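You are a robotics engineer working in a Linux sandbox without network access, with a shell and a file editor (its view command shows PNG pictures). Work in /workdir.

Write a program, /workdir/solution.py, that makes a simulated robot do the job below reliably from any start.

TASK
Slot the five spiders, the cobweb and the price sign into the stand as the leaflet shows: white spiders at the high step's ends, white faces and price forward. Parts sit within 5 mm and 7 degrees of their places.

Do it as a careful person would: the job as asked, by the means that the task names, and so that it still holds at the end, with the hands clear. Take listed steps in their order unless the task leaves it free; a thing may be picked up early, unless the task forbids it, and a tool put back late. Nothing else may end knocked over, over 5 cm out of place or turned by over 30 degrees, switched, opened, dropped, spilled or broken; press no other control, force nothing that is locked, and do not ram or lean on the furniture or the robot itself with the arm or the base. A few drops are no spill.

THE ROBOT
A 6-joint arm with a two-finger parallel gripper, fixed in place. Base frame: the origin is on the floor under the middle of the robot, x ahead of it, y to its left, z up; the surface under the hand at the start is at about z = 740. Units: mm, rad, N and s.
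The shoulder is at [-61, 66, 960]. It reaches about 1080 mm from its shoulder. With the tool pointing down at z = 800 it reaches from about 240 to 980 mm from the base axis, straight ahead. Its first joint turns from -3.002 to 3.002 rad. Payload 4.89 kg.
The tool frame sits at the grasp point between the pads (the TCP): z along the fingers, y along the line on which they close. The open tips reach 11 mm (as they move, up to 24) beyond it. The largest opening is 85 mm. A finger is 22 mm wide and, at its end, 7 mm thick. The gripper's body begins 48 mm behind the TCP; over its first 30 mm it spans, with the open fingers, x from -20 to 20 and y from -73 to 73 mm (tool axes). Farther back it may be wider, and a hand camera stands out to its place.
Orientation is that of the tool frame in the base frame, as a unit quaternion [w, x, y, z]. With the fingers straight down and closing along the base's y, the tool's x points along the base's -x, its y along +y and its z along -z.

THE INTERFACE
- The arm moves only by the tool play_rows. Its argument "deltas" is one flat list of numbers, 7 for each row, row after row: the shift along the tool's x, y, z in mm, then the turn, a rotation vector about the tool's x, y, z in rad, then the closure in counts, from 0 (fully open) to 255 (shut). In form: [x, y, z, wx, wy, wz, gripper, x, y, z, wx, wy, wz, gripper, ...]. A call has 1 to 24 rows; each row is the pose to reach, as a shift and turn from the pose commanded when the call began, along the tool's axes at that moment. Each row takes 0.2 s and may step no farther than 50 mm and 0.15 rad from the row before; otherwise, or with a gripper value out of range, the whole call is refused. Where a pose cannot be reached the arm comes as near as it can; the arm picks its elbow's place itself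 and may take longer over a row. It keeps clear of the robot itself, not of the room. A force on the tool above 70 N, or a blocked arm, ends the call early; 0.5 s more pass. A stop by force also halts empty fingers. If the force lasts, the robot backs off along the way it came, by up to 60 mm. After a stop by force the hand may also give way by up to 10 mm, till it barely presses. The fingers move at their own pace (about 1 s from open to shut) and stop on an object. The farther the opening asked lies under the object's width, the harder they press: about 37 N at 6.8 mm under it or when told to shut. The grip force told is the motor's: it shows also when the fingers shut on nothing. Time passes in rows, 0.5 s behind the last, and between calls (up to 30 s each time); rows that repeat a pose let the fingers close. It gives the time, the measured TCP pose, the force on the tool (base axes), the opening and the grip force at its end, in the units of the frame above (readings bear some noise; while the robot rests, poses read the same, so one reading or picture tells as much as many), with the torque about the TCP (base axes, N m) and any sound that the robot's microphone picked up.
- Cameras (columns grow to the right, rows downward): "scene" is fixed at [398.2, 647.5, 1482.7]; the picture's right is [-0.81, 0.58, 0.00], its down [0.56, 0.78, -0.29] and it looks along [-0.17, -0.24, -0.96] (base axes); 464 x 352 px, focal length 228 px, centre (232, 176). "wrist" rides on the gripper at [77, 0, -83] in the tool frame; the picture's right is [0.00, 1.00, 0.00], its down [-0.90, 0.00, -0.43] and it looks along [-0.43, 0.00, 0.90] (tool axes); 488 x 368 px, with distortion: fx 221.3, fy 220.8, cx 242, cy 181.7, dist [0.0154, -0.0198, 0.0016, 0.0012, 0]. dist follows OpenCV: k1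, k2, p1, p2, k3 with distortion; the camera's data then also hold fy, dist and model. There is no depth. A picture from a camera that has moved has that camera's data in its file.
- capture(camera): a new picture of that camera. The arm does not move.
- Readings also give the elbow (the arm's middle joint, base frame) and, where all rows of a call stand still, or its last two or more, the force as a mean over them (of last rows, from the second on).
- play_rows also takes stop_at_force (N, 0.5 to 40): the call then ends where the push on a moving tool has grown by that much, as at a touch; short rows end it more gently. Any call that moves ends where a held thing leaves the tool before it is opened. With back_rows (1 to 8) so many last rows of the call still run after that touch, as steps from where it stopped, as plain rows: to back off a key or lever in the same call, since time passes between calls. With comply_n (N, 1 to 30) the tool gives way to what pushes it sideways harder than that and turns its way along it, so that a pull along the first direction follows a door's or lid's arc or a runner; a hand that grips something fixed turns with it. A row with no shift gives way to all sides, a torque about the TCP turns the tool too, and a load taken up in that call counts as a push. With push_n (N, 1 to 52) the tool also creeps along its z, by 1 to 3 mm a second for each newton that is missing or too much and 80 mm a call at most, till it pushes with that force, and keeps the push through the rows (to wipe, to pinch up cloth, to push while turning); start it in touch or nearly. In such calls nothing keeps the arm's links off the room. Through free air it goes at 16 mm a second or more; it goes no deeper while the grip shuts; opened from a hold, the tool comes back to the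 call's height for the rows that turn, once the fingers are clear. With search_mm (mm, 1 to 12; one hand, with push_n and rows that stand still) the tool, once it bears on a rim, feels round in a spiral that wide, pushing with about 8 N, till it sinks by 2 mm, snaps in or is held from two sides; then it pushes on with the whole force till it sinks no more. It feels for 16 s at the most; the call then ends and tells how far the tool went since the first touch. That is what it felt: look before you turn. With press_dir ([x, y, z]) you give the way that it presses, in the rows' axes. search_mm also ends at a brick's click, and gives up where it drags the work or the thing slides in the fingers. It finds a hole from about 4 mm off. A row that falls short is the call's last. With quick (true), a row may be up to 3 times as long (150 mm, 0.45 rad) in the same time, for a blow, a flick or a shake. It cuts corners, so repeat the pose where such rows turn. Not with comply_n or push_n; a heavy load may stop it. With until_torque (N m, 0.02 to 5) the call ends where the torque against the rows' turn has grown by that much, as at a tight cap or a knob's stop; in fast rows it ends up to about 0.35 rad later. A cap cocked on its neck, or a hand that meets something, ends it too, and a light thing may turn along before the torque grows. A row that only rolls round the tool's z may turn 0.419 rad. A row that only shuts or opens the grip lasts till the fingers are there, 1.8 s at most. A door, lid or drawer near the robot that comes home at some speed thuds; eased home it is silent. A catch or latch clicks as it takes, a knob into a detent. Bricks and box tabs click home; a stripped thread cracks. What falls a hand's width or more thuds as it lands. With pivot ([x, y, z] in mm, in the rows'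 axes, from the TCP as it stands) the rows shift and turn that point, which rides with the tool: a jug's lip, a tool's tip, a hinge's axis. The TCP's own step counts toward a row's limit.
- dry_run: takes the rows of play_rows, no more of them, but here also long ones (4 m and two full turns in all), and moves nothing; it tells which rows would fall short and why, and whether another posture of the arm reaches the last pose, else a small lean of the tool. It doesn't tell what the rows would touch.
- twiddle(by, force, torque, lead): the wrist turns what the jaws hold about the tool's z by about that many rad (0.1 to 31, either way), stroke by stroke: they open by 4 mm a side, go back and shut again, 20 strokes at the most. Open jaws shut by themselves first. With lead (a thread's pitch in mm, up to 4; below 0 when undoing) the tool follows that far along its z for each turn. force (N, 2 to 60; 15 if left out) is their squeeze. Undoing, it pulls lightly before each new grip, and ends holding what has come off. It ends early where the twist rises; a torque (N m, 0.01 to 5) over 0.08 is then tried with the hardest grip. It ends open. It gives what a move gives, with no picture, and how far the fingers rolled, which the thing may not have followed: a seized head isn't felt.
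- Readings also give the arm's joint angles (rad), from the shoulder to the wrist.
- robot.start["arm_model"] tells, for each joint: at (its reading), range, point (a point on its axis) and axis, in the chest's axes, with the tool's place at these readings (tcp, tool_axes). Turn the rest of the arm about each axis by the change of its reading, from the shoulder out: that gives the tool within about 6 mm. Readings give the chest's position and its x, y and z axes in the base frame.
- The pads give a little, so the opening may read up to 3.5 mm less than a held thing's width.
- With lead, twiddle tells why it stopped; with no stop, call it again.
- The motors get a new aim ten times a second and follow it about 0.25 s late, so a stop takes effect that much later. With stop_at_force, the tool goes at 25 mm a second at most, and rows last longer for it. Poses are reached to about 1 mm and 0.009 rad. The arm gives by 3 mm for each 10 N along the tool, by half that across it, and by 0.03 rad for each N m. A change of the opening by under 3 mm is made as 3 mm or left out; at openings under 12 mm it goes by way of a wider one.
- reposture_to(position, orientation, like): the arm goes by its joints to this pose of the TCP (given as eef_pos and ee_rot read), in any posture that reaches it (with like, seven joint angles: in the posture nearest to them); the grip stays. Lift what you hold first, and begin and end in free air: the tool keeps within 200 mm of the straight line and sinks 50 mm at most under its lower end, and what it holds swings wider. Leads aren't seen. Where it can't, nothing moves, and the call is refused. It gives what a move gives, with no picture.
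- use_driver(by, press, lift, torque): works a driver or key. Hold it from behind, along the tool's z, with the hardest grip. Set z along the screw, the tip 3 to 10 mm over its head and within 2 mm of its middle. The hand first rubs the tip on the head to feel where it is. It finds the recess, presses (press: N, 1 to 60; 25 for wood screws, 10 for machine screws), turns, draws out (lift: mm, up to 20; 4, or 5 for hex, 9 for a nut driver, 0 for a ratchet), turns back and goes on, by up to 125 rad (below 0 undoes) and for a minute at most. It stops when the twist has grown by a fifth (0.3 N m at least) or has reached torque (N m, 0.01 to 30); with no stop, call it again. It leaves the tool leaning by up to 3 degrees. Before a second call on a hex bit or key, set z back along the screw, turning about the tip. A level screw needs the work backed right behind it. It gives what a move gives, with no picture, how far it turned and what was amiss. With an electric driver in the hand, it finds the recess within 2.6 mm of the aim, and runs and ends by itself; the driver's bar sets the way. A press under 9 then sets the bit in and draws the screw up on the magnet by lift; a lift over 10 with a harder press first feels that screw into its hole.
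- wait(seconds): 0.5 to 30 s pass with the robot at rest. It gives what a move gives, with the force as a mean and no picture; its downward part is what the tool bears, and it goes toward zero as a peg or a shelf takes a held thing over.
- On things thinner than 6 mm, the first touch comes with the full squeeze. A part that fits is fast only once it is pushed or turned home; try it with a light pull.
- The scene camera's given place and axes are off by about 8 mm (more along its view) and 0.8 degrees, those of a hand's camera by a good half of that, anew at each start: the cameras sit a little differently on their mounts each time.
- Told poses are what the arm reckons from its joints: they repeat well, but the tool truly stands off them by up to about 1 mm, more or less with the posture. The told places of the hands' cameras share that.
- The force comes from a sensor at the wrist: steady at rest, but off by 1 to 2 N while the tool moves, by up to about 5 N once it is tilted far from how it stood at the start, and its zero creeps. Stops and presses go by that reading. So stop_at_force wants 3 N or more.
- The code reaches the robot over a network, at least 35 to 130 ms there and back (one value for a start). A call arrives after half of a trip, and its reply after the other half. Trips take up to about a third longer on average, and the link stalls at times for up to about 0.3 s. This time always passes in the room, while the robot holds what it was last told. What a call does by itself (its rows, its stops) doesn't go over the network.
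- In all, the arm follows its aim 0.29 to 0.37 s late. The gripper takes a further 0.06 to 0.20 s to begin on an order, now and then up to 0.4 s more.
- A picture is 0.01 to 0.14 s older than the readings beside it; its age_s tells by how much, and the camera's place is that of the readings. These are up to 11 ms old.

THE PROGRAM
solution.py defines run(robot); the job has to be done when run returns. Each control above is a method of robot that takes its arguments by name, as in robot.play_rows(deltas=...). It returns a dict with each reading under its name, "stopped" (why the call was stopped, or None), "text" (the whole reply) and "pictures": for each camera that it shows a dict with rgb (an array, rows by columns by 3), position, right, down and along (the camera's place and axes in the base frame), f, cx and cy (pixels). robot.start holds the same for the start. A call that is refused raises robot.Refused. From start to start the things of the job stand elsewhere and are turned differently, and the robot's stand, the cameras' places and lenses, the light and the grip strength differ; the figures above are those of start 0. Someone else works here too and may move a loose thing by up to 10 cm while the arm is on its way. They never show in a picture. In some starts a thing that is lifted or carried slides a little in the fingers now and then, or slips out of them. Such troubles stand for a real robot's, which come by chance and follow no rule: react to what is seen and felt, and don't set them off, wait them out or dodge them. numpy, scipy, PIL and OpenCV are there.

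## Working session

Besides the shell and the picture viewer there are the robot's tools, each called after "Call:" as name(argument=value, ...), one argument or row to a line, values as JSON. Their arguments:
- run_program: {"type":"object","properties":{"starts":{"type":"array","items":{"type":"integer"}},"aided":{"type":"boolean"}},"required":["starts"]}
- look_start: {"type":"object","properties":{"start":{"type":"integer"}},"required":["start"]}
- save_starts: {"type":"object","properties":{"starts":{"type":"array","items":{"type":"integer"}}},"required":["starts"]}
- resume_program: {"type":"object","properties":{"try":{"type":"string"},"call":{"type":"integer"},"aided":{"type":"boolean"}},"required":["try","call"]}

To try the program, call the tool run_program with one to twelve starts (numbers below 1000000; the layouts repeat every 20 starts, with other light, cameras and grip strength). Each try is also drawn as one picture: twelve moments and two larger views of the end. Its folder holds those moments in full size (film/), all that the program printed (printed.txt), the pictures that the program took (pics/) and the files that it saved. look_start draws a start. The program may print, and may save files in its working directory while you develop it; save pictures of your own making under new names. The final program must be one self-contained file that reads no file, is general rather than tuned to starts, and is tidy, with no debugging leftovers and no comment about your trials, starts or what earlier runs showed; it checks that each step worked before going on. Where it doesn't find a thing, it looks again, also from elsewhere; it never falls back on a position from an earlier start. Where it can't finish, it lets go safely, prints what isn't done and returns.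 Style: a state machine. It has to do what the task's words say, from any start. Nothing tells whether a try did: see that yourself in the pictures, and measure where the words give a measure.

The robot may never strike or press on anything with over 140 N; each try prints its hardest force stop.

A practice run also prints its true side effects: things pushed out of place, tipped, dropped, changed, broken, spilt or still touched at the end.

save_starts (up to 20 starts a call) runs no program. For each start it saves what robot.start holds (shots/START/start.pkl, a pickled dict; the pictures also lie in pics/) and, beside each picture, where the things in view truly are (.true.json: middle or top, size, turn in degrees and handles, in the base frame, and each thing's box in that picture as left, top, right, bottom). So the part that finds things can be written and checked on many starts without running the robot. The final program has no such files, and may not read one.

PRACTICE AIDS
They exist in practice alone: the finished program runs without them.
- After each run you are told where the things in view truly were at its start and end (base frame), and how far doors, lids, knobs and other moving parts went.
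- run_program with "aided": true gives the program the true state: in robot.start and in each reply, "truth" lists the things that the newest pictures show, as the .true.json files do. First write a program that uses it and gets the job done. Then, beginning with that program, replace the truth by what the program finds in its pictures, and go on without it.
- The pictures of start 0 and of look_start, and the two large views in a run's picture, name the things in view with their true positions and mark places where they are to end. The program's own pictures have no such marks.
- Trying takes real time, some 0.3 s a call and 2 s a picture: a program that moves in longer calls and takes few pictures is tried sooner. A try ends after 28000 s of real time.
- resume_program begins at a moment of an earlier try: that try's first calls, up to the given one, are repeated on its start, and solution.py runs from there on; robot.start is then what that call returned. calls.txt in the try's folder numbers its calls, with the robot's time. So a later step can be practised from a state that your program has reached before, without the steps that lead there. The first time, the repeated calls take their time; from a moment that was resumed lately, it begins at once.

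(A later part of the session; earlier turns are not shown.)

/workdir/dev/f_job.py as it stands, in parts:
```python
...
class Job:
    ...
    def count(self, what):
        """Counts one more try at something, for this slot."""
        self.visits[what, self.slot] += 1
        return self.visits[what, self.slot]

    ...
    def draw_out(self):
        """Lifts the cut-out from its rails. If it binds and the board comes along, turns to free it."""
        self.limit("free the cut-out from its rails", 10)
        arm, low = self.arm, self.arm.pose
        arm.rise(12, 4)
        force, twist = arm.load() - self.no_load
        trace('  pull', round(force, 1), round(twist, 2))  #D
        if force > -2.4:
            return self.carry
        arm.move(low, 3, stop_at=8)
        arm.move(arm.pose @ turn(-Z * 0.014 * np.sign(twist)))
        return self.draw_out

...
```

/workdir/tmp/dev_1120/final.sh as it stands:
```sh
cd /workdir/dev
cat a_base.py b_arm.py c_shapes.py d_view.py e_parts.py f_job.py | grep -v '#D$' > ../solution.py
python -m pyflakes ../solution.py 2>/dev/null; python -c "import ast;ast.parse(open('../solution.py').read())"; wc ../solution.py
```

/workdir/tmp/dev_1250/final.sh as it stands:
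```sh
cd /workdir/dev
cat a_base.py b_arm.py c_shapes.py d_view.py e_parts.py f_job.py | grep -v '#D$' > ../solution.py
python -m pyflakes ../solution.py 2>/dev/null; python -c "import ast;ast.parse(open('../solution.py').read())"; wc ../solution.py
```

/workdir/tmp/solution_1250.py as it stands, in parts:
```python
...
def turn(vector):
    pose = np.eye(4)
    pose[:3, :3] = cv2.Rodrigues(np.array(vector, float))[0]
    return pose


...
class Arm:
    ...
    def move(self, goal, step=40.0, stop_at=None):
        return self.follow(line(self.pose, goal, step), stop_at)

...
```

View /workdir/tmp/a.png

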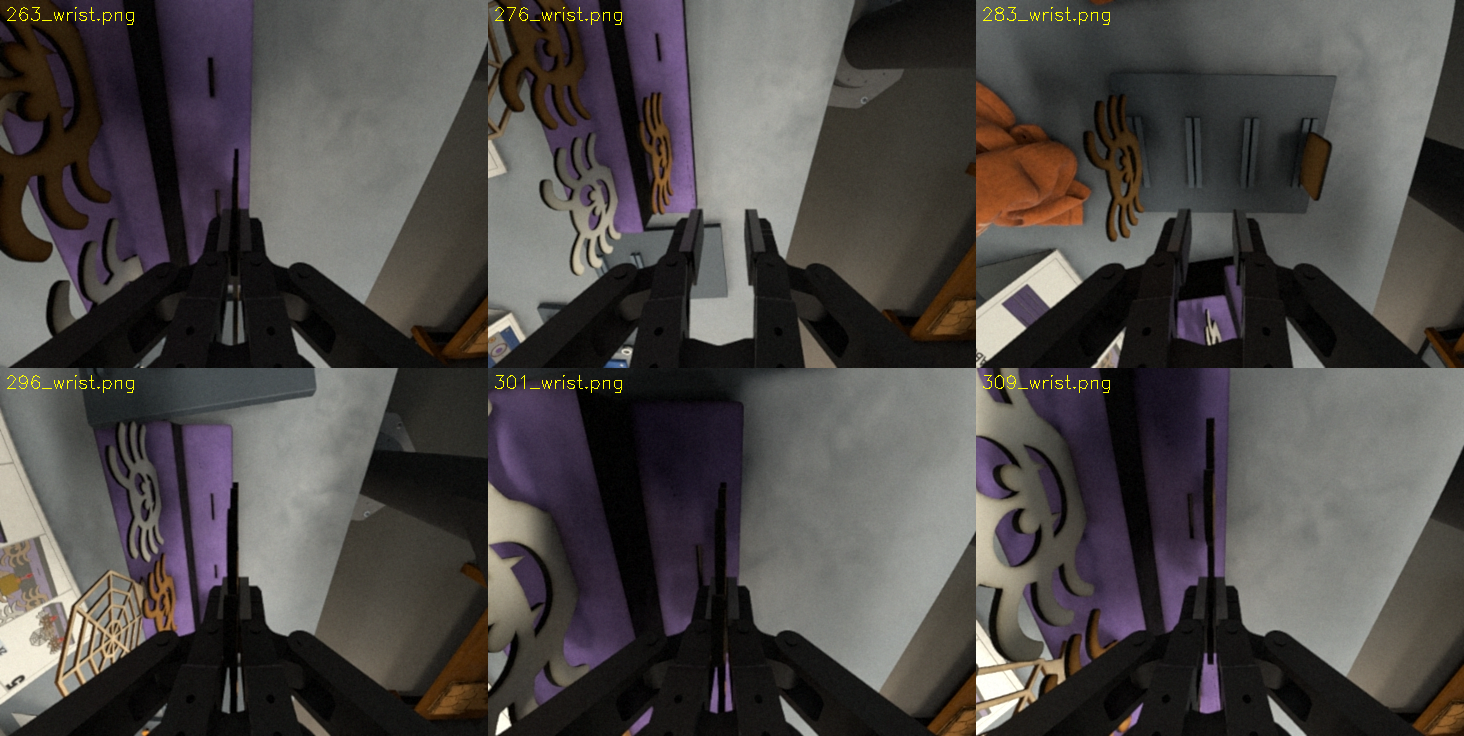

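Call:
resume_program(
  try="073_start1093",
  call=252,
)

```text
start 1093: the program ran to its end; ended at 517 s after 10 calls; force stops 0; side effects: sp brown2 is still touched; picture: runs/074_start1093/film.png
truly, at the start (base frame, mm): stepped display stand middle [324.0, 506.0, 772.0], turned -40.0 degrees; brown display spider middle [60.0, 690.0, 803.0], turned -36.0 degrees; brown display spider middle [558.0, 220.0, 803.0], turned -52.0 degrees; brown display spider middle [653.0, 293.0, 803.0], turned -52.0 degrees; white display spider middle [96.0, 739.0, 803.0], turned -36.0 degrees; white display spider middle [605.0, 256.0, 803.0], turned -52.0 degrees; cobweb cutout middle [130.0, 785.0, 836.0], turned -36.0 degrees; price sign middle [510.0, 183.0, 782.0], turned -52.0 degrees; spider and cobweb board middle [78.0, 715.0, 751.0], turned -36.0 degrees; spider leaflet middle [561.0, 702.0, 873.0], turned -36.0 degrees
truly, at the end (base frame, mm): stepped display stand middle [324.0, 506.0, 772.0], turned -40.0 degrees; brown display spider middle [333.0, 517.0, 844.0], turned -40.0 degrees; brown display spider middle [217.0, 542.0, 799.0], turned -40.0 degrees; brown display spider middle [652.0, 292.0, 879.0], turned -53.0 degrees; white display spider middle [228.0, 605.0, 844.0], turned -40.0 degrees; white display spider middle [438.0, 427.0, 844.0], turned -40.0 degrees; cobweb cutout middle [359.0, 547.0, 877.0], turned -40.0 degrees; price sign middle [522.0, 194.0, 782.0], turned -53.0 degrees; spider and price board middle [594.0, 248.0, 751.0], turned -53.0 degrees; orange t-shirt middle [784.0, 415.0, 772.0], its own corners (two of the hem, then the upper outer ends) [[731.0, 356.0, 741.0], [776.0, 413.0,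 741.0], [888.0, 381.0, 741.0], [691.0, 431.0, 741.0]], the middle of its top edge [859.0, 459.0, 745.0], 21% lying open; folded orange t-shirt middle [753.0, 67.0, 771.0], turned -44.0 degrees; folded orange t-shirt middle [757.0, 77.0, 750.0], turned -46.0 degrees; spider leaflet middle [561.0, 702.0, 873.0], turned -36.0 degrees
start [651.2 292.1 813.2] [-1.  -0.4 -2.4] [-0.09 -0.06  0.1 ] 3.2
clock: 501.8
eef_pos: [651.2, 292.1, 813.2]
ee_rot: [0.004, 0.895, -0.447, -0.001]
wrist_force: [-1.0, -0.4, -2.4]
mean force: [-0.81, -0.29, -2.67]
torque: [-0.09, -0.06, 0.1]
finger_gap: 3.2
gripper_force: 29.7
joint angles: [0.257, 0.616, 0.0, 1.649, 2.26, 1.576, -1.958]
elbow: [296.0, 68.9, 1306.8]
joints allow a turn about the tool's z of: [4.887, -1.047]
chest position: [0.0, 0.2, 960.0]
chest axes: [[1.0, 0.0, 0.0], [0.0, 1.0, 0.0], [0.0, 0.0, 1.0]]
wait [651.2 292.1 813.2] [-0.6  0.  -2.4] [-0.13 -0.01  0.11] 3.2
up [650.9 291.8 821.8] [ 0.6 -0.4 -3.1] [-0.04  0.09  0.05] 2.8
up [651.4 292.7 830.1] [ 0.4  0.2 -3. ] [0.06 0.01 0.03] 2.8
up [651.4 292.2 837.8] [-0.2 -0.6 -3.3] [0.06 0.   0.01] 2.8
up [651.1 292.1 846.1] [ 0.  -0.1 -4.4] [-0.03  0.06  0.  ] 2.8
up [650.9 292.  854.1] [ 0.2 -1.1 -3.3] [0.15 0.07 0.  ] 2.8
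up [651.7 292.1 862.3] [ 0.6  0.9 -2.5] [ 0.03 -0.13  0.  ] 2.8
up [651.6 292.2 869.9] [ 0.3 -0.9 -2.4] [0.03 0.13 0.02] 2.8
up [651.7 292.4 877.8] [-0.3 -1.2  0. ] [ 0.17 -0.04  0.01] 2.8
```

```bash
cd /workdir; cp tmp/solution_1250.py solution.py; cat dev/sl.sh; cat dev/dbg.py | head -60; ls runs/068_start1082 | head; grep -rh "  pull" runs/0[3-7]*/log*.txt runs/0[3-7]*/printed.txt 2>/dev/null | head -3
```

```text
grep -v '^  \[v\|cand\|dry \|holders\|peck\|parts \[\|^> \(size_up\|take_by\|note_drop\|search\|check\|release\|insert\|grasp\|sight\|draw_out\|feel\|regrip\|carry\|choose\)\|  hold \|  pull \|  stand \|feel early\|  push \|released\|  sight' /workdir/runs/$1/log.txt | sed 's/array//g; s/  */ /g; s/ from \[.*//' | cut -c1-${W:-150}


import pickle
_log = []
_n = [0]
def trace(*a):
    if not _log: _log.append(open('log.txt', 'w'))
    np.set_printoptions(suppress=True, precision=2, linewidth=200, legacy='1.25')
    _log[0].write(' '.join(str(x) for x in a) + '\n'); _log[0].flush()
def six(r): return np.r_[r[:3, 3], np.degrees(Rotation.from_matrix(r[:3, :3]).as_rotvec())]
_T = {}
def picture(self):
    self.follow([self.pose])
    r = self.robot.capture(camera="wrist"); _T['pic'] = r['pictures']['wrist']; _T['truth'] = r.get('truth')
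    return _T['pic']
Arm.picture = picture
def keep(job, view):
    _n[0] += 1
    d = dict(pic=_T['pic'], truth=_T['truth'], mount=job.mount, stand=job.stand, tool=job.arm.pose, grip=job.grip, slot=job.slot, placed=dict(job.placed), kind=job.part and job.part.kind, part=job.part and job.part.pose, holding=job.arm.holding, loose=[(p.kind, p.pose) for p in job.loose])
    pickle.dump(d, open('v%03d.pkl' % _n[0], 'wb')); trace('  [v%03d]' % _n[0])
_KIND = {'brown display spider': 'brown spider', 'white display spider': 'white spider', 'cobweb cutout': 'cobweb', 'price sign': 'price sign'}
def truth(job, kind, pose, fresh=False):
    c = [t for t in _T.get('truth') or [] if _KIND.get(t['name']) == kind]
    if not c: return ''
    mid = pose @ shift(z=SHAPES[kind].height / 2 + 0.5)
    t = min(c, key=lambda t: np.linalg.norm(t['centre'] - mid[:3, 3]))
    return 'T %s yaw %.1f tilt %s h %s' % (apply(inv(mid), t['centre']).round(1), np.degrees(wrap(rad(t['yaw']) - yaw_of(pose))), t['tilt'], t['foot_top_z'][1] - t['foot_top_z'][0])


import base64
def snap(job, state):
    d = {k: v for k, v in job.__dict__.items() if k not in ('robot', 'arm')}
    def plain(v):
        if isinstance(v, Part): return ('PART', id(v), dict((k, x) for k, x in v.__dict__.items() if k != 'shape'))
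        if isinstance(v, list): return [plain(x) for x in v]
        return v
    d = {k: plain(v) for k, v in d.items()}
    pickle.dump((d, state.__name__, job.arm.jaws), open('s%03d.pkl' % _calls[0], 'wb'))
    trace('>', state.__name__, job.slot, 't', job.arm.reading['clock'], 'call', _calls[0])
_calls = [0]
class _Counting:
    def __init__(self, robot): self.r = robot
    def __getattr__(self, name):
        v = getattr(self.r, name)
        if name in ('play_rows', 'dry_run', 'capture', 'wait', 'reposture_to'):
            def f(**k):
                _calls[0] += 1
                return v(**k)
            return f
        return v
_RESUME = None
def run(robot):
    job = Job(_Counting(robot))
    if _RESUME:
        _calls[0] = _RESUME[0]
        d, name, job.arm.jaws = pickle.loads(base64.b64decode(_RESUME[1]))
        made = {}
        def live(v):
            if isinstance(v, tuple) and len(v) == 3 and isinstance(v[0], str) and v[0] == 'PART':
                if v[1] not in made:
calls.txt
film
film.png
log.txt
pics
printed.txt
s000.pkl
s005.pkl
s026.pkl
s046.pkl
  pull -0.7 -0.03
  pull -0.3 -0.02
  pull -0.4 -0.01
```

```bash
cd /workdir; python - <<'EOF'
import glob,re,numpy as np
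rows=[]
for f in sorted(glob.glob('runs/0*/log.txt')):
    slot=None
    seq=[]
    for l in open(f):
        if l.startswith('> draw_out'): slot=l.split()[2]
        if l.startswith('  pull'):
            a=l.split(); rows.append((f.split('/')[1],slot,float(a[1]),float(a[2])))
F=np.array([r[2] for r in rows]); T=np.array([r[3] for r in rows])
print(len(F), F.mean(), F.std())
h,e=np.histogram(F,np.arange(-7,2.1,0.25)); print([(round(a,2),b) for a,b in zip(e,h) if b])
h,e=np.histogram(abs(T),np.arange(0,0.3,0.01)); print([(round(a,2),b) for a,b in zip(e,h) if b])
for i,r in enumerate(rows):
    if r[2]<-1.45 or abs(r[3])>0.055: print(r)
EOF
grep -n "def rise" -A8 dev/b_arm.py; grep -n "def follow" -A45 dev/b_arm.py; grep -n "def move" -A10 dev/b_arm.py; sed -n 160,214p dev/f_job.py
```

```text
1360 -0.6801470588235294 0.6004679367623094
[(np.float64(-4.75), np.int64(3)), (np.float64(-4.5), np.int64(4)), (np.float64(-4.25), np.int64(1)), (np.float64(-4.0), np.int64(3)), (np.float64(-3.75), np.int64(1)), (np.float64(-3.5), np.int64(1)), (np.float64(-3.25), np.int64(1)), (np.float64(-2.75), np.int64(3)), (np.float64(-2.5), np.int64(1)), (np.float64(-2.25), np.int64(5)), (np.float64(-2.0), np.int64(13)), (np.float64(-1.75), np.int64(20)), (np.float64(-1.5), np.int64(90)), (np.float64(-1.25), np.int64(130)), (np.float64(-1.0), np.int64(285)), (np.float64(-0.75), np.int64(240)), (np.float64(-0.5), np.int64(295)), (np.float64(-0.25), np.int64(121)), (np.float64(0.0), np.int64(99)), (np.float64(0.25), np.int64(29)), (np.float64(0.5), np.int64(11)), (np.float64(0.75), np.int64(4))]
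[(np.float64(0.0), np.int64(207)), (np.float64(0.01), np.int64(427)), (np.float64(0.02), np.int64(396)), (np.float64(0.03), np.int64(204)), (np.float64(0.04), np.int64(81)), (np.float64(0.05), np.int64(13)), (np.float64(0.06), np.int64(12)), (np.float64(0.07), np.int64(4)), (np.float64(0.08), np.int64(5)), (np.float64(0.09), np.int64(2)), (np.float64(0.1), np.int64(2)), (np.float64(0.11), np.int64(3)), (np.float64(0.12), np.int64(1)), (np.float64(0.14), np.int64(2)), (np.float64(0.16), np.int64(1))]
('034_start28', '6', -1.7, -0.04)
('034_start28', '6', -3.9, 0.08)
('034_start28', '6', -1.8, -0.04)
('034_start28', '6', -2.0, -0.04)
('034_start28', '6', -3.2, 0.08)
('034_start28', '6', -1.8, -0.02)
('034_start28', '6', -1.8, -0.03)
('034_start28', '6', -3.3, 0.07)
('034_start29', '6', -3.6, 0.11)
('034_start32', '1', -1.6, -0.01)
('034_start32', '3', -1.8, -0.03)
('034_start32', '3', -1.5, -0.03)
('034_start34', '1', -1.6, -0.01)
('035_start20', '3', -1.6, -0.01)
('035_start26', '2', -1.6, 0.0)
('035_start26', '6', -1.7, -0.02)
('035_start28', '1', -1.7, -0.01)
('035_start28', '2', -1.6, -0.02)
('035_start32', '5', -1.6, 0.0)
('035_start35', '2', -1.6, 0.01)
('037_start40', '0', -0.5, 0.08)
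('037_start40', '3', -1.8, 0.01)
('037_start51', '5', -2.4, 0.08)
('038_start60', '3', -2.1, -0.02)
('038_start62', '0', -1.7, -0.01)
('038_start67', '1', -1.6, -0.02)
('038_start67', '6', -0.6, -0.06)
('038_start69', '1', -1.6, -0.01)
('038_start69', '2', -1.9, -0.02)
('038_start69', '3', -1.5, -0.03)
('038_start69', '6', -1.6, -0.07)
('038_start74', '1', -1.8, -0.02)
('038_start77', '5', -1.8, -0.02)
('038_start77', '6', -0.2, -0.06)
('039_start80', '3', -1.6, -0.03)
('039_start82', '1', -2.6, 0.06)
('039_start82', '1', -1.5, 0.02)
('039_start88', '4', -0.8, -0.1)
('039_start90', '1', -1.8, -0.04)
('039_start90', '2', -1.9, -0.03)
('039_start95', '2', -1.5, -0.03)
('040_start100', '6', -1.5, -0.04)
('040_start103', '2', -0.9, -0.06)
('040_start104', '3', -0.8, -0.06)
('041_start120', '0', -0.2, -0.09)
('041_start120', '1', -1.8, -0.02)
('041_start127', '0', -0.2, -0.06)
('041_start130', '0', 0.2, 0.08)
('045_start1002', '0', -1.6, -0.01)
('045_start1007', '5', -1.5, -0.01)
('045_start1008', '6', -0.2, -0.06)
('045_start1011', '5', -1.8, -0.03)
('050_start1012', '2', -1.4, -0.06)
('050_start1015', '0', -1.5, -0.03)
('050_start1016', '4', -1.6, -0.03)
('050_start1019', '6', -1.5, -0.01)
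('053_start1026', '1', -2.6, -0.01)
('053_start1026', '1', -4.0, 0.11)
('053_start1026', '1', -2.2, -0.03)
('053_start1027', '1', -1.5, -0.01)
('053_start1031', '5', -2.1, -0.03)
('053_start1034', '3', -2.1, -0.02)
('054_start200', '2', -1.0, -0.06)
('054_start201', '3', -1.7, -0.03)
('054_start208', '0', -4.4, -0.04)
('054_start208', '0', -4.0, -0.12)
('054_start208', '0', -4.2, -0.14)
('054_start208', '0', -4.7, -0.06)
('054_start208', '0', -4.5, -0.09)
('054_start208', '0', -4.5, -0.14)
('054_start208', '0', -4.6, -0.16)
('054_start208', '0', -4.5, -0.11)
('054_start208', '0', -4.6, -0.05)
('054_start209', '4', -1.5, -0.02)
('057_start218', '0', 0.3, -0.07)
('063_start1059', '6', -2.1, -0.03)
('063_start1065', '1', -2.6, 0.07)
('063_start1067', '5', -1.6, 0.0)
('064_start225', '3', -1.6, 0.0)
('064_start230', '4', -1.5, 0.0)
('064_start231', '0', -0.2, -0.06)
('071_start235', '0', -0.5, -0.06)
('071_start236', '0', -0.1, -0.1)
190:    def rise(self, height, step=40.0):
191-        self.move(shift(z=height) @ self.pose, step)
192-
193-    def set_jaws(self, jaws):
194-        self.jaws = jaws
195-        self.follow([self.pose])
196-
197-    def load(self):
198-        """The upward force on the tool at rest, and the torque about the vertical."""
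166:    def follow(self, path, stop_at=None, **options):
167-        """Goes through these poses. Tells whether a touch of stop_at newtons ended it early."""
168-        if stop_at:
169-            options["stop_at_force"] = stop_at
170-        held = self.holding and self.shut
171-        self.shut = self.jaws == SHUT
172-        for part in np.array_split(path, -(-len(path) // 24)):
173-            try:
174-                self.reading = self.robot.play_rows(deltas=self.rows(part), **options)
175-            except self.robot.Refused as refusal:
176-                raise Trouble(f"a move was refused: {refusal}")
177-            stopped = self.reading["stopped"]
178-            if (held and not self.holding) or "left the tool" in (stopped or ""):
179-                raise Dropped("it slipped out of the fingers")
180-            if stopped and stop_at and "as was asked" in stopped:
181-                return True
182-            if stopped or "out of reach" in self.reading["text"]:
183-                trace('  !!', self.reading['text'].replace('\n', ' | '))  #D
184-                raise Trouble(stopped or "the arm fell short")
185-        return False
186-
187-    def move(self, goal, step=40.0, stop_at=None):
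188-        return self.follow(line(self.pose, goal, step), stop_at)
189-
190-    def rise(self, height, step=40.0):
191-        self.move(shift(z=height) @ self.pose, step)
192-
193-    def set_jaws(self, jaws):
194-        self.jaws = jaws
195-        self.follow([self.pose])
196-
197-    def load(self):
198-        """The upward force on the tool at rest, and the torque about the vertical."""
199-        self.follow([self.pose] * 3)
200-        return np.array([self.force[2], self.reading["torque"][2]])
201-
202-    def picture(self):
203-        self.follow([self.pose])
204-        return self.robot.capture(camera="wrist")["pictures"]["wrist"]
205-
206-
187:    def move(self, goal, step=40.0, stop_at=None):
188-        return self.follow(line(self.pose, goal, step), stop_at)
189-
190-    def rise(self, height, step=40.0):
191-        self.move(shift(z=height) @ self.pose, step)
192-
193-    def set_jaws(self, jaws):
194-        self.jaws = jaws
195-        self.follow([self.pose])
196-
197-    def load(self):

    def route(self, goal):
        """A way to goal that is clear and in reach: up and over, and down. None if there is none."""
        if not ARM_FOLDED - 15 < np.hypot(*stretch(goal)) < ARM_LENGTH + 8:
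            return None
        known, beyond = self.obstacles()
        if self.fallen is not None and not self.arm.holding:
            known = np.vstack([known, apply(self.fallen, self.part.shape.rim(15))])
        boxes, start = self.boxes(), self.arm.pose
        step = 12 if self.arm.holding else 40

        def room(pose):
            return min(clearance(pose, boxes, known), arm_clearance(pose, known))

        def cleared(pose):
            pose = shift(z=max(0, TABLE + CLUTTER - lowest(pose, boxes))) @ pose
            while room(pose) < 20:
                pose = shift(z=10) @ pose
            return pose

        first, last = cleared(start), cleared(goal)

        def over(lift, bow, hump, step):
            high, far = shift(z=lift) @ first, shift(z=lift) @ last
            path = line(first, high, step) + line(high, far, max(step, 20), bow, hump) + line(far, last, step)
            return [within_reach(pose) for pose in path]

        swings = []
        for lift, bow, hump in product((0, 50, 110), (0, 70, -70, -150), (0, 40, 90)):
            swing = over(lift, bow, hump, 40)
            if all(room(pose) > 15 for pose in swing[::-1]):
                nearness = sum(max(0, 30 - clearance(pose, boxes, beyond)) for pose in swing)
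                swings.append((1.5 * lift + abs(bow) + hump + 3 * nearness, lift, bow, hump))
        for _, *swing in sorted(swings)[:8]:
            across = [within_reach(pose) for pose in line(start, first, step) + over(*swing, step)]
            down = [within_reach(pose) for pose in line(last, goal, step)[:-1]] + [goal]
            if self.arm.can_follow(across + down):
                return across, down
        return None

    def travel(self, *goals):
        """Goes to the first of these poses that can be reached. Tells whether there was one.

        Near a fallen cut-out there is little room, so there the hand feels its way down.
        """
        across, down = next(filter(None, map(self.route, goals)), (None, None))
        if not across: trace('  no route', [g[:3, 3] for g in goals])  #D
        if across and self.fallen is None:
            self.arm.follow(across + down)
        elif across:
            self.arm.follow(across)
            if self.arm.move(down[-1], 5, stop_at=8):
                raise Trouble("the hand met something on its way down")
        return bool(across)
```

```bash
cd /workdir; grep -n "def force" -B2 -A8 dev/b_arm.py; cat > solution.py <<'EOF'
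import numpy as np
def run(robot):
    def mean(r):
        for k in r:
            if 'mean' in k: return r[k][2]
    out={}
    for k in range(12):
        for n in (3,8,14):
            robot.play_rows(deltas=[0,0,4,0,0,0,100,0,0,8,0,0,0,100,0,0,12,0,0,0,100] if (k+n)%2 else [0,0,-4,0,0,0,100,0,0,-8,0,0,0,100,0,0,-12,0,0,0,100])
            r = robot.play_rows(deltas=[0,0,0,0,0,0,100]*n)
            out.setdefault(n,[]).append((mean(r), r['wrist_force'][2], r['torque'][2]))
    print(list(r.keys()))
    for n,v in out.items():
        v=np.array(v); print(n, v.mean(0).round(3), v.std(0).round(3), v[:,0])
EOF
```

```text
136-
137-    @property
138:    def force(self):
139-        return np.array(self.reading["wrist_force"])
140-
141-    @property
142-    def holding(self):
143-        return self.jaws == SHUT and self.reading["finger_gap"] > 1.2
144-
145-    def rows(self, poses):
146-        back, rows, before = inv(self.pose), [], np.zeros(3)
```

Call:
run_program(
  starts=[1093],
)

```text
start 1093: the program ran to its end; ended at 132 s after 72 calls; force stops 0; side effects: none; picture: runs/075_start1093/film.png
truly, at the start (base frame, mm): stepped display stand middle [324.0, 506.0, 772.0], turned -40.0 degrees; brown display spider middle [60.0, 690.0, 803.0], turned -36.0 degrees; brown display spider middle [558.0, 220.0, 803.0], turned -52.0 degrees; brown display spider middle [653.0, 293.0, 803.0], turned -52.0 degrees; white display spider middle [96.0, 739.0, 803.0], turned -36.0 degrees; white display spider middle [605.0, 256.0, 803.0], turned -52.0 degrees; cobweb cutout middle [130.0, 785.0, 836.0], turned -36.0 degrees; price sign middle [510.0, 183.0, 782.0], turned -52.0 degrees; spider and cobweb board middle [78.0, 715.0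, 751.0], turned -36.0 degrees; spider leaflet middle [561.0, 702.0, 873.0], turned -36.0 degrees
truly, at the end (base frame, mm): stepped display stand middle [324.0, 506.0, 772.0], turned -40.0 degrees; brown display spider middle [60.0, 690.0, 803.0], turned -36.0 degrees; brown display spider middle [558.0, 220.0, 803.0], turned -52.0 degrees; brown display spider middle [653.0, 293.0, 803.0], turned -52.0 degrees; white display spider middle [96.0, 739.0, 803.0], turned -36.0 degrees; white display spider middle [605.0, 256.0, 803.0], turned -52.0 degrees; cobweb cutout middle [130.0, 785.0, 836.0], turned -36.0 degrees; price sign middle [510.0, 183.0, 782.0], turned -52.0 degrees; spider and cobweb board middle [78.0, 715.0, 751.0], turned -36.0 degrees; spider leaflet middle [561.0, 702.0, 873.0], turned -36.0 degrees
['stopped', 'text', 'clock', 'eef_pos', 'ee_rot', 'wrist_force', 'mean force', 'torque', 'finger_gap', 'gripper_force', 'joint angles', 'elbow', "joints allow a turn about the tool's z of", 'chest position', 'chest axes', 'pictures']
3 [-0.192 -0.225  0.003] [0.429 0.417 0.01 ] [-0.1  -0.53  0.35 -0.8   0.48 -0.09  0.31 -0.93 -0.03 -0.16 -0.25 -0.56]
8 [-0.222 -0.15   0.005] [0.54  0.553 0.01 ] [-0.72  0.68 -0.66 -0.41 -0.35  0.8  -0.81 -0.24 -0.55  0.47 -0.69 -0.19]
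14 [-0.172 -0.108  0.004] [0.535 0.525 0.01 ] [-0.04  1.14 -0.62  0.43 -0.28 -0.53 -0.92  0.14 -0.58 -0.02 -0.56 -0.22]
```

```bash
cd /workdir/dev; python - <<'EOF'
p='f_job.py'; s=open(p).read()
old='''        """Lifts the cut-out from its rails. If it binds and the board comes along, turns to free it."""
'''
new='''        """Lifts the cut-out from its rails. If it binds and the board comes along, turns to free it.

        One end of a board weighs little, so a light pull counts too where the rails twist the hand.
        """
'''
assert s.count(old)==1; s=s.replace(old,new)
old='''        if force > -2.4:
            return self.carry
        arm.move(low, 3, stop_at=8)
        arm.move(arm.pose @ turn(-Z * 0.014 * np.sign(twist)))
'''
new='''        if force > (-2.4 if abs(twist) < 0.05 else -1.0):
            return self.carry
        arm.move(low, 3, stop_at=8)
        arm.move(arm.pose @ turn(-Z * 0.012 * np.sign(twist)))
'''
assert s.count(old)==1; s=s.replace(old,new)
open(p,'w').write(s)
EOF
sh final.sh; python lint.py; cd ..; diff solution.py tmp/solution_1250.py; cp solution.py tmp/solution_1320.py
```

```text
 1859 11806 93153 ../solution.py
UNDEFINED set()
1860 lines
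1301,1304c1301
<         """Lifts the cut-out from its rails. If it binds and the board comes along, turns to free it.
< 
<         One end of a board weighs little, so a light pull counts too where the rails twist the hand.
<         """
---
>         """Lifts the cut-out from its rails. If it binds and the board comes along, turns to free it."""
1309c1306
<         if force > (-2.4 if abs(twist) < 0.05 else -1.0):
---
>         if force > -2.4:
1312c1309
<         arm.move(arm.pose @ turn(-Z * 0.012 * np.sign(twist)))
---
>         arm.move(arm.pose @ turn(-Z * 0.014 * np.sign(twist)))
```

Call:
run_program(
  starts=[1093,1095,1096,1097,1098,1099,1100,1101,1102,1103,1104,1113],
)

```text
start 1093: the program ran to its end; ended at 580 s after 319 calls; force stops 0; side effects: none; picture: runs/076_start1093/film.png
truly, at the start (base frame, mm): stepped display stand middle [324.0, 506.0, 772.0], turned -40.0 degrees; brown display spider middle [60.0, 690.0, 803.0], turned -36.0 degrees; brown display spider middle [558.0, 220.0, 803.0], turned -52.0 degrees; brown display spider middle [653.0, 293.0, 803.0], turned -52.0 degrees; white display spider middle [96.0, 739.0, 803.0], turned -36.0 degrees; white display spider middle [605.0, 256.0, 803.0], turned -52.0 degrees; cobweb cutout middle [130.0, 785.0, 836.0], turned -36.0 degrees; price sign middle [510.0, 183.0, 782.0], turned -52.0 degrees; spider and cobweb board middle [78.0, 715.0, 751.0], turned -36.0 degrees; spider leaflet middle [561.0, 702.0, 873.0], turned -36.0 degrees
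truly, at the end (base frame, mm): stepped display stand middle [324.0, 506.0, 772.0], turned -40.0 degrees; brown display spider middle [333.0, 517.0, 844.0], turned -40.0 degrees; brown display spider middle [217.0, 541.0, 799.0], turned -40.0 degrees; brown display spider middle [377.0, 406.0, 799.0], turned -40.0 degrees; white display spider middle [228.0, 606.0, 844.0], turned -40.0 degrees; white display spider middle [438.0, 427.0, 844.0], turned -40.0 degrees; cobweb cutout middle [361.0, 549.0, 877.0], turned -40.0 degrees; price sign middle [297.0, 473.0, 778.0], turned -40.0 degrees; spider and cobweb board middle [78.0, 715.0, 751.0], turned -36.0 degrees; spider leaflet middle [561.0, 702.0, 873.0], turned -36.0 degrees; spider and price board middle [581.0, 237.0, 751.0], turned -53.0 degrees
All seven cut-outs are in their slots.

start 1095: the program ran to its end; ended at 605 s after 322 calls; force stops 0; side effects: none; picture: runs/076_start1095/film.png
truly, at the start (base frame, mm): stepped display stand middle [385.0, 470.0, 772.0], turned 12.0 degrees; brown display spider middle [161.0, 645.0, 803.0], turned -46.0 degrees; brown display spider middle [635.0, 225.0, 803.0], turned -43.0 degrees; brown display spider middle [717.0, 313.0, 803.0], turned -43.0 degrees; white display spider middle [204.0, 687.0, 803.0], turned -46.0 degrees; white display spider middle [676.0, 269.0, 803.0], turned -43.0 degrees; cobweb cutout middle [245.0, 727.0, 836.0], turned -46.0 degrees; price sign middle [594.0, 182.0, 782.0], turned -43.0 degrees; spider and cobweb board middle [182.0, 666.0, 751.0], turned -46.0 degrees
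truly, at the end (base frame, mm): stepped display stand middle [385.0, 470.0, 772.0], turned 12.0 degrees; brown display spider middle [291.0, 408.0, 799.0], turned 12.0 degrees; brown display spider middle [382.0, 486.0, 844.0], turned 12.0 degrees; brown display spider middle [496.0, 450.0, 799.0], turned 12.0 degrees; white display spider middle [248.0, 456.0, 844.0], turned 12.0 degrees; white display spider middle [517.0, 512.0, 844.0], turned 12.0 degrees; cobweb cutout middle [374.0, 526.0, 877.0], turned 12.0 degrees; price sign middle [394.0, 429.0, 778.0], turned 12.0 degrees; spider and price board middle [656.0, 248.0, 751.0], turned -43.0 degrees; spider and cobweb board middle [182.0, 666.0, 751.0], turned -46.0 degrees
All seven cut-outs are in their slots.

start 1096: the program ran to its end; ended at 3026 s after 1997 calls; force stops 1, the hardest at 70 N; side effects: none; picture: runs/076_start1096/film.png
truly, at the start (base frame, mm): stepped display stand middle [313.0, 383.0, 772.0], turned -36.0 degrees; brown display spider middle [52.0, 608.0, 803.0], turned -48.0 degrees; brown display spider middle [513.0, 141.0, 803.0], turned -48.0 degrees; brown display spider middle [602.0, 220.0, 803.0], turned -48.0 degrees; white display spider middle [97.0, 648.0, 803.0], turned -48.0 degrees; white display spider middle [557.0, 180.0, 803.0], turned -48.0 degrees; cobweb cutout middle [140.0, 687.0, 836.0], turned -48.0 degrees; price sign middle [468.0, 101.0, 782.0], turned -48.0 degrees; spider and cobweb board middle [75.0, 628.0, 751.0], turned -48.0 degrees; dust cap middle [-18.0, 774.0, 760.0], turned -45.0 degrees; focus lens middle [28.0, 820.0, 763.0], turned -45.0 degrees; spacer ring middle [-67.0, 824.0, 764.0], turned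 -45.0 degrees
truly, at the end (base frame, mm): stepped display stand middle [313.0, 383.0, 772.0], turned -36.0 degrees; brown display spider middle [203.0, 412.0, 799.0], turned -36.0 degrees; brown display spider middle [321.0, 395.0, 844.0], turned -37.0 degrees; brown display spider middle [175.0, 330.0, 741.0], turned -15.0 degrees; white display spider middle [210.0, 476.0, 844.0], turned -36.0 degrees; white display spider middle [432.0, 313.0, 844.0], turned -36.0 degrees; cobweb cutout middle [343.0, 424.0, 877.0], turned -36.0 degrees; price sign middle [466.0, 100.0, 782.0], turned -48.0 degrees; spider and cobweb board middle [74.0, 628.0, 751.0], turned -48.0 degrees; spider leaflet middle [486.0, 591.0, 873.0], turned -53.0 degrees; spider and price board middle [534.0, 159.0, 751.0], turned -48.0 degrees
carry: it slipped out of the fingers
carry: it slipped out of the fingers
stand_up: it slipped out of the fingers
lay_down: it slipped out of the fingers
search: the arm fell short
push: stopped in row 17: the force on the tool passed its limit at 70 N (the readings are from after the stop); the commanded pose is now the measured one
back_off: it slipped out of the fingers
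push: too many tries to get at the fallen cut-out
push: too many tries to get at the fallen cut-out
Not done: no brown spider is in slot 6.
Not done: no price sign is in slot 7.

start 1097: the program ran to its end; ended at 606 s after 324 calls; force stops 0; side effects: none; picture: runs/076_start1097/film.png
truly, at the start (base frame, mm): stepped display stand middle [358.0, 520.0, 772.0], turned -48.0 degrees; brown display spider middle [78.0, 704.0, 803.0], turned -31.0 degrees; brown display spider middle [539.0, 240.0, 803.0], turned -47.0 degrees; brown display spider middle [627.0, 323.0, 803.0], turned -47.0 degrees; white display spider middle [108.0, 756.0, 803.0], turned -31.0 degrees; white display spider middle [583.0, 281.0, 803.0], turned -47.0 degrees; cobweb cutout middle [138.0, 805.0, 836.0], turned -31.0 degrees; price sign middle [496.0, 199.0, 782.0], turned -47.0 degrees; spider and cobweb board middle [93.0, 730.0, 751.0], turned -31.0 degrees; dust cap middle [18.0, 880.0, 760.0], turned -45.0 degrees; focus lens middle [64.0, 926.0, 763.0], turned -45.0 degrees; spacer ring middle [-32.0, 930.0, 764.0], turned -45.0 degrees; air nozzle middle [110.0, 972.0, 775.0], turned -45.0 degrees; lens parts board middle [39.0, 951.0, 751.0], turned -45.0 degrees; seal ring middle [14.0, 976.0, 763.0], turned -45.0 degrees
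truly, at the end (base frame, mm): stepped display stand middle [358.0, 520.0, 772.0], turned -48.0 degrees; brown display spider middle [369.0, 530.0, 844.0], turned -48.0 degrees; brown display spider middle [398.0, 414.0, 799.0], turned -48.0 degrees; brown display spider middle [257.0, 569.0, 799.0], turned -48.0 degrees; white display spider middle [276.0, 631.0, 844.0], turned -48.0 degrees; white display spider middle [461.0, 427.0, 844.0], turned -48.0 degrees; cobweb cutout middle [396.0, 554.0, 877.0], turned -48.0 degrees; price sign middle [327.0, 492.0, 778.0], turned -48.0 degrees; spider and price board middle [560.0, 259.0, 751.0], turned -47.0 degrees; spider and cobweb board middle [93.0, 729.0, 751.0], turned -31.0 degrees; spider leaflet middle [479.0, 788.0, 873.0], turned -32.0 degrees
All seven cut-outs are in their slots.

start 1098: the program ran to its end; ended at 665 s after 358 calls; force stops 0; side effects: none; picture: runs/076_start1098/film.png
truly, at the start (base frame, mm): stepped display stand middle [380.0, 492.0, 772.0], turned 68.0 degrees; brown display spider middle [128.0, 691.0, 803.0], turned -71.0 degrees; brown display spider middle [558.0, 253.0, 803.0], turned -53.0 degrees; brown display spider middle [654.0, 325.0, 803.0], turned -53.0 degrees; white display spider middle [185.0, 710.0, 803.0], turned -71.0 degrees; white display spider middle [606.0, 289.0, 803.0], turned -53.0 degrees; cobweb cutout middle [240.0, 729.0, 836.0], turned -71.0 degrees; price sign middle [510.0, 217.0, 782.0], turned -53.0 degrees; spider and cobweb board middle [157.0, 701.0, 751.0], turned -71.0 degrees
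truly, at the end (base frame, mm): stepped display stand middle [380.0, 492.0, 772.0], turned 68.0 degrees; brown display spider middle [366.0, 498.0, 844.0], turned 68.0 degrees; brown display spider middle [379.0, 378.0, 799.0], turned 68.0 degrees; brown display spider middle [459.0, 573.0, 799.0], turned 67.0 degrees; white display spider middle [315.0, 370.0, 844.0], turned 67.0 degrees; white display spider middle [420.0, 624.0, 844.0], turned 67.0 degrees; cobweb cutout middle [328.0, 514.0, 877.0], turned 68.0 degrees; price sign middle [419.0, 475.0, 778.0], turned 68.0 degrees; spider and price board middle [583.0, 272.0, 751.0], turned -53.0 degrees; spider leaflet middle [645.0, 725.0, 873.0], turned -43.0 degrees; orange t-shirt middle [855.0, 415.0, 772.0], its own corners (two of the hem, then the upper outer ends) [[802.0, 356.0, 741.0], [847.0, 413.0, 741.0], [959.0, 381.0, 741.0], [762.0, 431.0, 741.0]], the middle of its top edge [930.0, 459.0, 745.0], 21% lying open
All seven cut-outs are in their slots.

start 1099: the program ran to its end; ended at 2469 s after 1094 calls; force stops 0; side effects: sp brown2 on the floor; picture: runs/076_start1099/film.png
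truly, at the start (base frame, mm): stepped display stand middle [351.0, 427.0, 772.0], turned -7.0 degrees; brown display spider middle [118.0, 643.0, 803.0], turned -51.0 degrees; brown display spider middle [574.0, 174.0, 803.0], turned -47.0 degrees; brown display spider middle [662.0, 256.0, 803.0], turned -47.0 degrees; white display spider middle [164.0, 681.0, 803.0], turned -51.0 degrees; white display spider middle [618.0, 215.0, 803.0], turned -47.0 degrees; cobweb cutout middle [209.0, 717.0, 836.0], turned -51.0 degrees; price sign middle [530.0, 133.0, 782.0], turned -47.0 degrees; spider and cobweb board middle [141.0, 662.0, 751.0], turned -51.0 degrees; spider leaflet middle [587.0, 703.0, 873.0], turned -28.0 degrees
truly, at the end (base frame, mm): stepped display stand middle [351.0, 427.0, 772.0], turned -7.0 degrees; brown display spider middle [241.0, 399.0, 799.0], turned -7.0 degrees; brown display spider middle [352.0, 441.0, 844.0], turned -7.0 degrees; white display spider middle [216.0, 458.0, 844.0], turned -7.0 degrees; white display spider middle [489.0, 424.0, 844.0], turned -7.0 degrees; cobweb cutout middle [358.0, 481.0, 877.0], turned -7.0 degrees; price sign middle [531.0, 135.0, 782.0], turned -47.0 degrees; spider and price board middle [597.0, 196.0, 751.0], turned -47.0 degrees; orange t-shirt middle [819.0, 380.0, 772.0], its own corners (two of the hem, then the upper outer ends) [[767.0, 321.0, 741.0], [812.0, 378.0, 741.0], [924.0, 345.0, 741.0], [726.0, 396.0, 741.0]], the middle of its top edge [894.0, 423.0, 745.0], 21% lying open; spider leaflet middle [587.0, 703.0, 873.0], turned -28.0 degrees
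carry: it slipped out of the fingers
lay_down: it slipped out of the fingers
lay_down: it slipped out of the fingers
search: the dropped brown spider was not found
search: the dropped brown spider was not found
search: the dropped brown spider was not found
search: the dropped brown spider was not found
Not done: no brown spider is in slot 6.
Not done: no price sign is in slot 7.

start 1100: the program ran to its end; ended at 636 s after 340 calls; force stops 0; side effects: none; picture: runs/076_start1100/film.png
truly, at the start (base frame, mm): stepped display stand middle [332.0, 474.0, 772.0], turned 124.0 degrees; brown display spider middle [18.0, 661.0, 803.0], turned -40.0 degrees; brown display spider middle [517.0, 192.0, 803.0], turned -54.0 degrees; brown display spider middle [614.0, 262.0, 803.0], turned -54.0 degrees; white display spider middle [56.0, 707.0, 803.0], turned -40.0 degrees; white display spider middle [565.0, 227.0, 803.0], turned -54.0 degrees; cobweb cutout middle [93.0, 751.0, 836.0], turned -40.0 degrees; price sign middle [468.0, 157.0, 782.0], turned -54.0 degrees
truly, at the end (base frame, mm): stepped display stand middle [332.0, 474.0, 772.0], turned 124.0 degrees; brown display spider middle [309.0, 585.0, 799.0], turned 124.0 degrees; brown display spider middle [321.0, 466.0, 844.0], turned 124.0 degrees; brown display spider middle [426.0, 411.0, 799.0], turned 124.0 degrees; white display spider middle [244.0, 581.0, 844.0], turned 124.0 degrees; white display spider middle [398.0, 352.0, 844.0], turned 124.0 degrees; cobweb cutout middle [285.0, 443.0, 877.0], turned 124.0 degrees; price sign middle [368.0, 498.0, 778.0], turned 124.0 degrees; spider leaflet middle [526.0, 704.0, 873.0], turned -66.0 degrees;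 orange t-shirt middle [749.0, 380.0, 772.0], its own corners (two of the hem, then the upper outer ends) [[696.0, 321.0, 741.0], [741.0, 378.0, 741.0], [853.0, 345.0, 741.0], [656.0, 396.0, 741.0]], the middle of its top edge [824.0, 423.0, 745.0], 21% lying open; spider and price board middle [541.0, 209.0, 751.0], turned -54.0 degrees
All seven cut-outs are in their slots.

start 1101: the program ran to its end; ended at 731 s after 417 calls; force stops 0; side effects: none; picture: runs/076_start1101/film.png
truly, at the start (base frame, mm): stepped display stand middle [389.0, 326.0, 772.0], turned 128.0 degrees; brown display spider middle [120.0, 530.0, 803.0], turned -44.0 degrees; brown display spider middle [599.0, 53.0, 803.0], turned -60.0 degrees; brown display spider middle [702.0, 114.0, 803.0], turned -60.0 degrees; white display spider middle [161.0, 573.0, 803.0], turned -44.0 degrees; white display spider middle [651.0, 84.0, 803.0], turned -60.0 degrees; cobweb cutout middle [202.0, 614.0, 836.0], turned -44.0 degrees; price sign middle [547.0, 23.0, 782.0], turned -60.0 degrees; spider and price board middle [625.0, 69.0, 751.0], turned -60.0 degrees; spider leaflet middle [588.0, 496.0, 873.0], turned -52.0 degrees; orange t-shirt middle [819.0, 239.0, 772.0], its own corners (two of the hem, then the upper outer ends) [[767.0, 179.0, 741.0], [812.0, 236.0, 741.0], [924.0, 204.0, 741.0], [726.0, 254.0, 741.0]], the middle of its top edge [894.0, 282.0, 745.0], 21% lying open
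truly, at the end (base frame, mm): stepped display stand middle [389.0, 326.0, 772.0], turned 128.0 degrees; brown display spider middle [357.0, 434.0, 799.0], turned 128.0 degrees; brown display spider middle [378.0, 317.0, 844.0], turned 128.0 degrees; brown display spider middle [487.0, 269.0, 799.0], turned 128.0 degrees; white display spider middle [293.0, 425.0, 844.0], turned 128.0 degrees; white display spider middle [464.0, 208.0, 844.0], turned 128.0 degrees; cobweb cutout middle [347.0, 293.0, 877.0], turned 128.0 degrees; price sign middle [422.0, 352.0, 778.0], turned 128.0 degrees; spider leaflet middle [588.0, 496.0, 873.0], turned -52.0 degrees; spider and price board middle [627.0, 70.0, 751.0], turned -59.0 degrees; orange t-shirt middle [819.0, 239.0, 772.0], its own corners (two of the hem, then the upper outer ends) [[767.0, 179.0, 741.0], [812.0, 236.0, 741.0], [924.0, 204.0, 741.0], [726.0, 254.0, 741.0]], the middle of its top edge [894.0, 282.0, 745.0], 21% lying open; spider and cobweb board middle [143.0, 553.0, 751.0], turned -44.0 degrees
All seven cut-outs are in their slots.

start 1102: the program ran to its end; ended at 628 s after 324 calls; force stops 0; side effects: none; picture: runs/076_start1102/film.png
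truly, at the start (base frame, mm): stepped display stand middle [395.0, 618.0, 772.0], turned -34.0 degrees; brown display spider middle [116.0, 786.0, 803.0], turned -42.0 degrees; brown display spider middle [605.0, 314.0, 803.0], turned -45.0 degrees; brown display spider middle [690.0, 399.0, 803.0], turned -45.0 degrees; white display spider middle [156.0, 831.0, 803.0], turned -42.0 degrees; white display spider middle [647.0, 357.0, 803.0], turned -45.0 degrees; cobweb cutout middle [194.0, 874.0, 836.0], turned -42.0 degrees; price sign middle [563.0, 272.0, 782.0], turned -45.0 degrees; spider and price board middle [626.0, 336.0, 751.0], turned -45.0 degrees; folded orange t-shirt middle [788.0, 173.0, 771.0], turned -44.0 degrees; folded orange t-shirt middle [792.0, 183.0, 750.0], turned -46.0 degrees; orange t-shirt middle [819.0, 521.0, 772.0], its own corners (two of the hem, then the upper outer ends) [[767.0, 462.0, 741.0], [812.0, 519.0, 741.0], [924.0, 487.0, 741.0], [726.0, 537.0, 741.0]], the middle of its top edge [894.0, 565.0, 745.0], 21% lying open
truly, at the end (base frame, mm): stepped display stand middle [395.0, 618.0, 772.0], turned -34.0 degrees; brown display spider middle [403.0, 630.0, 844.0], turned -34.0 degrees; brown display spider middle [458.0, 525.0, 799.0], turned -34.0 degrees; brown display spider middle [284.0, 642.0, 799.0], turned -34.0 degrees; white display spider middle [289.0, 707.0, 844.0], turned -34.0 degrees; white display spider middle [517.0, 552.0, 844.0], turned -35.0 degrees; cobweb cutout middle [425.0, 663.0, 877.0], turned -34.0 degrees; price sign middle [371.0, 583.0, 778.0], turned -34.0 degrees; spider and cobweb board middle [136.0, 809.0, 751.0], turned -42.0 degrees; spider and price board middle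 [626.0, 336.0, 751.0], turned -45.0 degrees; spider leaflet middle [578.0, 843.0, 873.0], turned -31.0 degrees
All seven cut-outs are in their slots.

start 1103: the program ran to its end; ended at 628 s after 353 calls; force stops 0; side effects: none; picture: runs/076_start1103/film.png
truly, at the start (base frame, mm): stepped display stand middle [335.0, 406.0, 772.0], turned 42.0 degrees; brown display spider middle [22.0, 604.0, 803.0], turned -41.0 degrees; brown display spider middle [526.0, 149.0, 803.0], turned -42.0 degrees; brown display spider middle [606.0, 239.0, 803.0], turned -42.0 degrees; white display spider middle [61.0, 649.0, 803.0], turned -41.0 degrees; white display spider middle [566.0, 194.0, 803.0], turned -42.0 degrees; cobweb cutout middle [99.0, 693.0, 836.0], turned -41.0 degrees; price sign middle [486.0, 105.0, 782.0], turned -42.0 degrees; spider and price board middle [546.0, 172.0, 751.0], turned -42.0 degrees
truly, at the end (base frame, mm): stepped display stand middle [335.0, 406.0, 772.0], turned 42.0 degrees; brown display spider middle [441.0, 445.0, 799.0], turned 42.0 degrees; brown display spider middle [326.0, 417.0, 844.0], turned 42.0 degrees; brown display spider middle [285.0, 305.0, 799.0], turned 42.0 degrees; white display spider middle [428.0, 509.0, 844.0], turned 41.0 degrees; white display spider middle [223.0, 325.0, 844.0], turned 42.0 degrees; cobweb cutout middle [299.0, 447.0, 877.0], turned 42.0 degrees; price sign middle [363.0, 375.0, 778.0], turned 42.0 degrees; spider and price board middle [547.0, 172.0, 751.0], turned -42.0 degrees; spider leaflet middle [598.0, 676.0, 873.0], turned -51.0 degrees; orange t-shirt middle [784.0, 345.0, 772.0], its own corners (two of the hem, then the upper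 outer ends) [[731.0, 285.0, 741.0], [776.0, 343.0, 741.0], [888.0, 310.0, 741.0], [691.0, 360.0, 741.0]], the middle of its top edge [859.0, 388.0, 745.0], 21% lying open
All seven cut-outs are in their slots.

start 1104: the program ran to its end; ended at 586 s after 327 calls; force stops 0; side effects: none; picture: runs/076_start1104/film.png
truly, at the start (base frame, mm): stepped display stand middle [395.0, 449.0, 772.0], turned -43.0 degrees; brown display spider middle [54.0, 630.0, 803.0], turned -46.0 degrees; brown display spider middle [532.0, 124.0, 803.0], turned -60.0 degrees; brown display spider middle [635.0, 185.0, 803.0], turned -60.0 degrees; white display spider middle [97.0, 671.0, 803.0], turned -46.0 degrees; white display spider middle [583.0, 154.0, 803.0], turned -60.0 degrees; cobweb cutout middle [139.0, 711.0, 836.0], turned -46.0 degrees; price sign middle [480.0, 93.0, 782.0], turned -60.0 degrees; spider and price board middle [557.0, 139.0, 751.0], turned -60.0 degrees; orange t-shirt middle [784.0, 345.0, 772.0], its own corners (two of the hem, then the upper outer ends) [[731.0, 285.0, 741.0], [776.0, 343.0, 741.0], [888.0, 310.0, 741.0], [691.0, 360.0, 741.0]], the middle of its top edge [859.0, 388.0, 745.0], 21% lying open; spider leaflet middle [590.0, 656.0, 873.0], turned -35.0 degrees
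truly, at the end (base frame, mm): stepped display stand middle [395.0, 449.0, 772.0], turned -43.0 degrees; brown display spider middle [289.0, 489.0, 799.0], turned -43.0 degrees; brown display spider middle [443.0, 347.0, 799.0], turned -42.0 degrees; brown display spider middle [404.0, 460.0, 844.0], turned -43.0 degrees; white display spider middle [303.0, 553.0, 844.0], turned -42.0 degrees; white display spider middle [506.0, 366.0, 844.0], turned -42.0 degrees; cobweb cutout middle [431.0, 489.0, 877.0], turned -42.0 degrees; price sign middle [366.0, 418.0, 778.0], turned -43.0 degrees; spider and price board middle [557.0, 139.0, 751.0], turned -60.0 degrees; spider leaflet middle [590.0, 656.0, 873.0], turned -35.0 degrees; spider and cobweb board middle [75.0, 650.0, 751.0], turned -46.0 degrees
All seven cut-outs are in their slots.

start 1113: the program ran to its end; ended at 613 s after 333 calls; force stops 0; side effects: none; picture: runs/076_start1113/film.png
truly, at the start (base frame, mm): stepped display stand middle [324.0, 506.0, 772.0], turned -40.0 degrees; brown display spider middle [60.0, 690.0, 803.0], turned -36.0 degrees; brown display spider middle [558.0, 220.0, 803.0], turned -52.0 degrees; brown display spider middle [653.0, 293.0, 803.0], turned -52.0 degrees; white display spider middle [96.0, 739.0, 803.0], turned -36.0 degrees; white display spider middle [605.0, 256.0, 803.0], turned -52.0 degrees; cobweb cutout middle [130.0, 785.0, 836.0], turned -36.0 degrees; price sign middle [510.0, 183.0, 782.0], turned -52.0 degrees; spider and cobweb board middle [78.0, 715.0, 751.0], turned -36.0 degrees; spider leaflet middle [561.0, 702.0, 873.0], turned -36.0 degrees
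truly, at the end (base frame, mm): stepped display stand middle [324.0, 506.0, 772.0], turned -40.0 degrees; brown display spider middle [333.0, 517.0, 844.0], turned -40.0 degrees; brown display spider middle [217.0, 541.0, 799.0], turned -40.0 degrees; brown display spider middle [377.0, 406.0, 799.0], turned -40.0 degrees; white display spider middle [228.0, 606.0, 844.0], turned -40.0 degrees; white display spider middle [438.0, 427.0, 844.0], turned -41.0 degrees; cobweb cutout middle [361.0, 549.0, 877.0], turned -40.0 degrees; price sign middle [296.0, 474.0, 778.0], turned -40.0 degrees; spider and cobweb board middle [77.0, 714.0, 751.0], turned -36.0 degrees; spider leaflet middle [561.0, 702.0, 873.0], turned -36.0 degrees; spider and price board middle [581.0, 237.0, 751.0], turned -53.0 degrees
All seven cut-outs are in their slots.
```

```bash
cd /workdir; cmp solution.py tmp/solution_1320.py && echo same; ls runs/076_start1096/film runs/076_start1099/film
```

```text
same
runs/076_start1096/film:
00_0s.png
01_74s.png
02_134s.png
03_266s.png
04_513s.png
05_795s.png
06_980s.png
07_1341s.png
08_1848s.png
09_2401s.png
10_2663s.png
11_3026s.png

runs/076_start1099/film:
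00_0s.png
01_46s.png
02_124s.png
03_200s.png
04_313s.png
05_483s.png
06_762s.png
07_1004s.png
08_1241s.png
09_1555s.png
10_2038s.png
11_2469s.png
```

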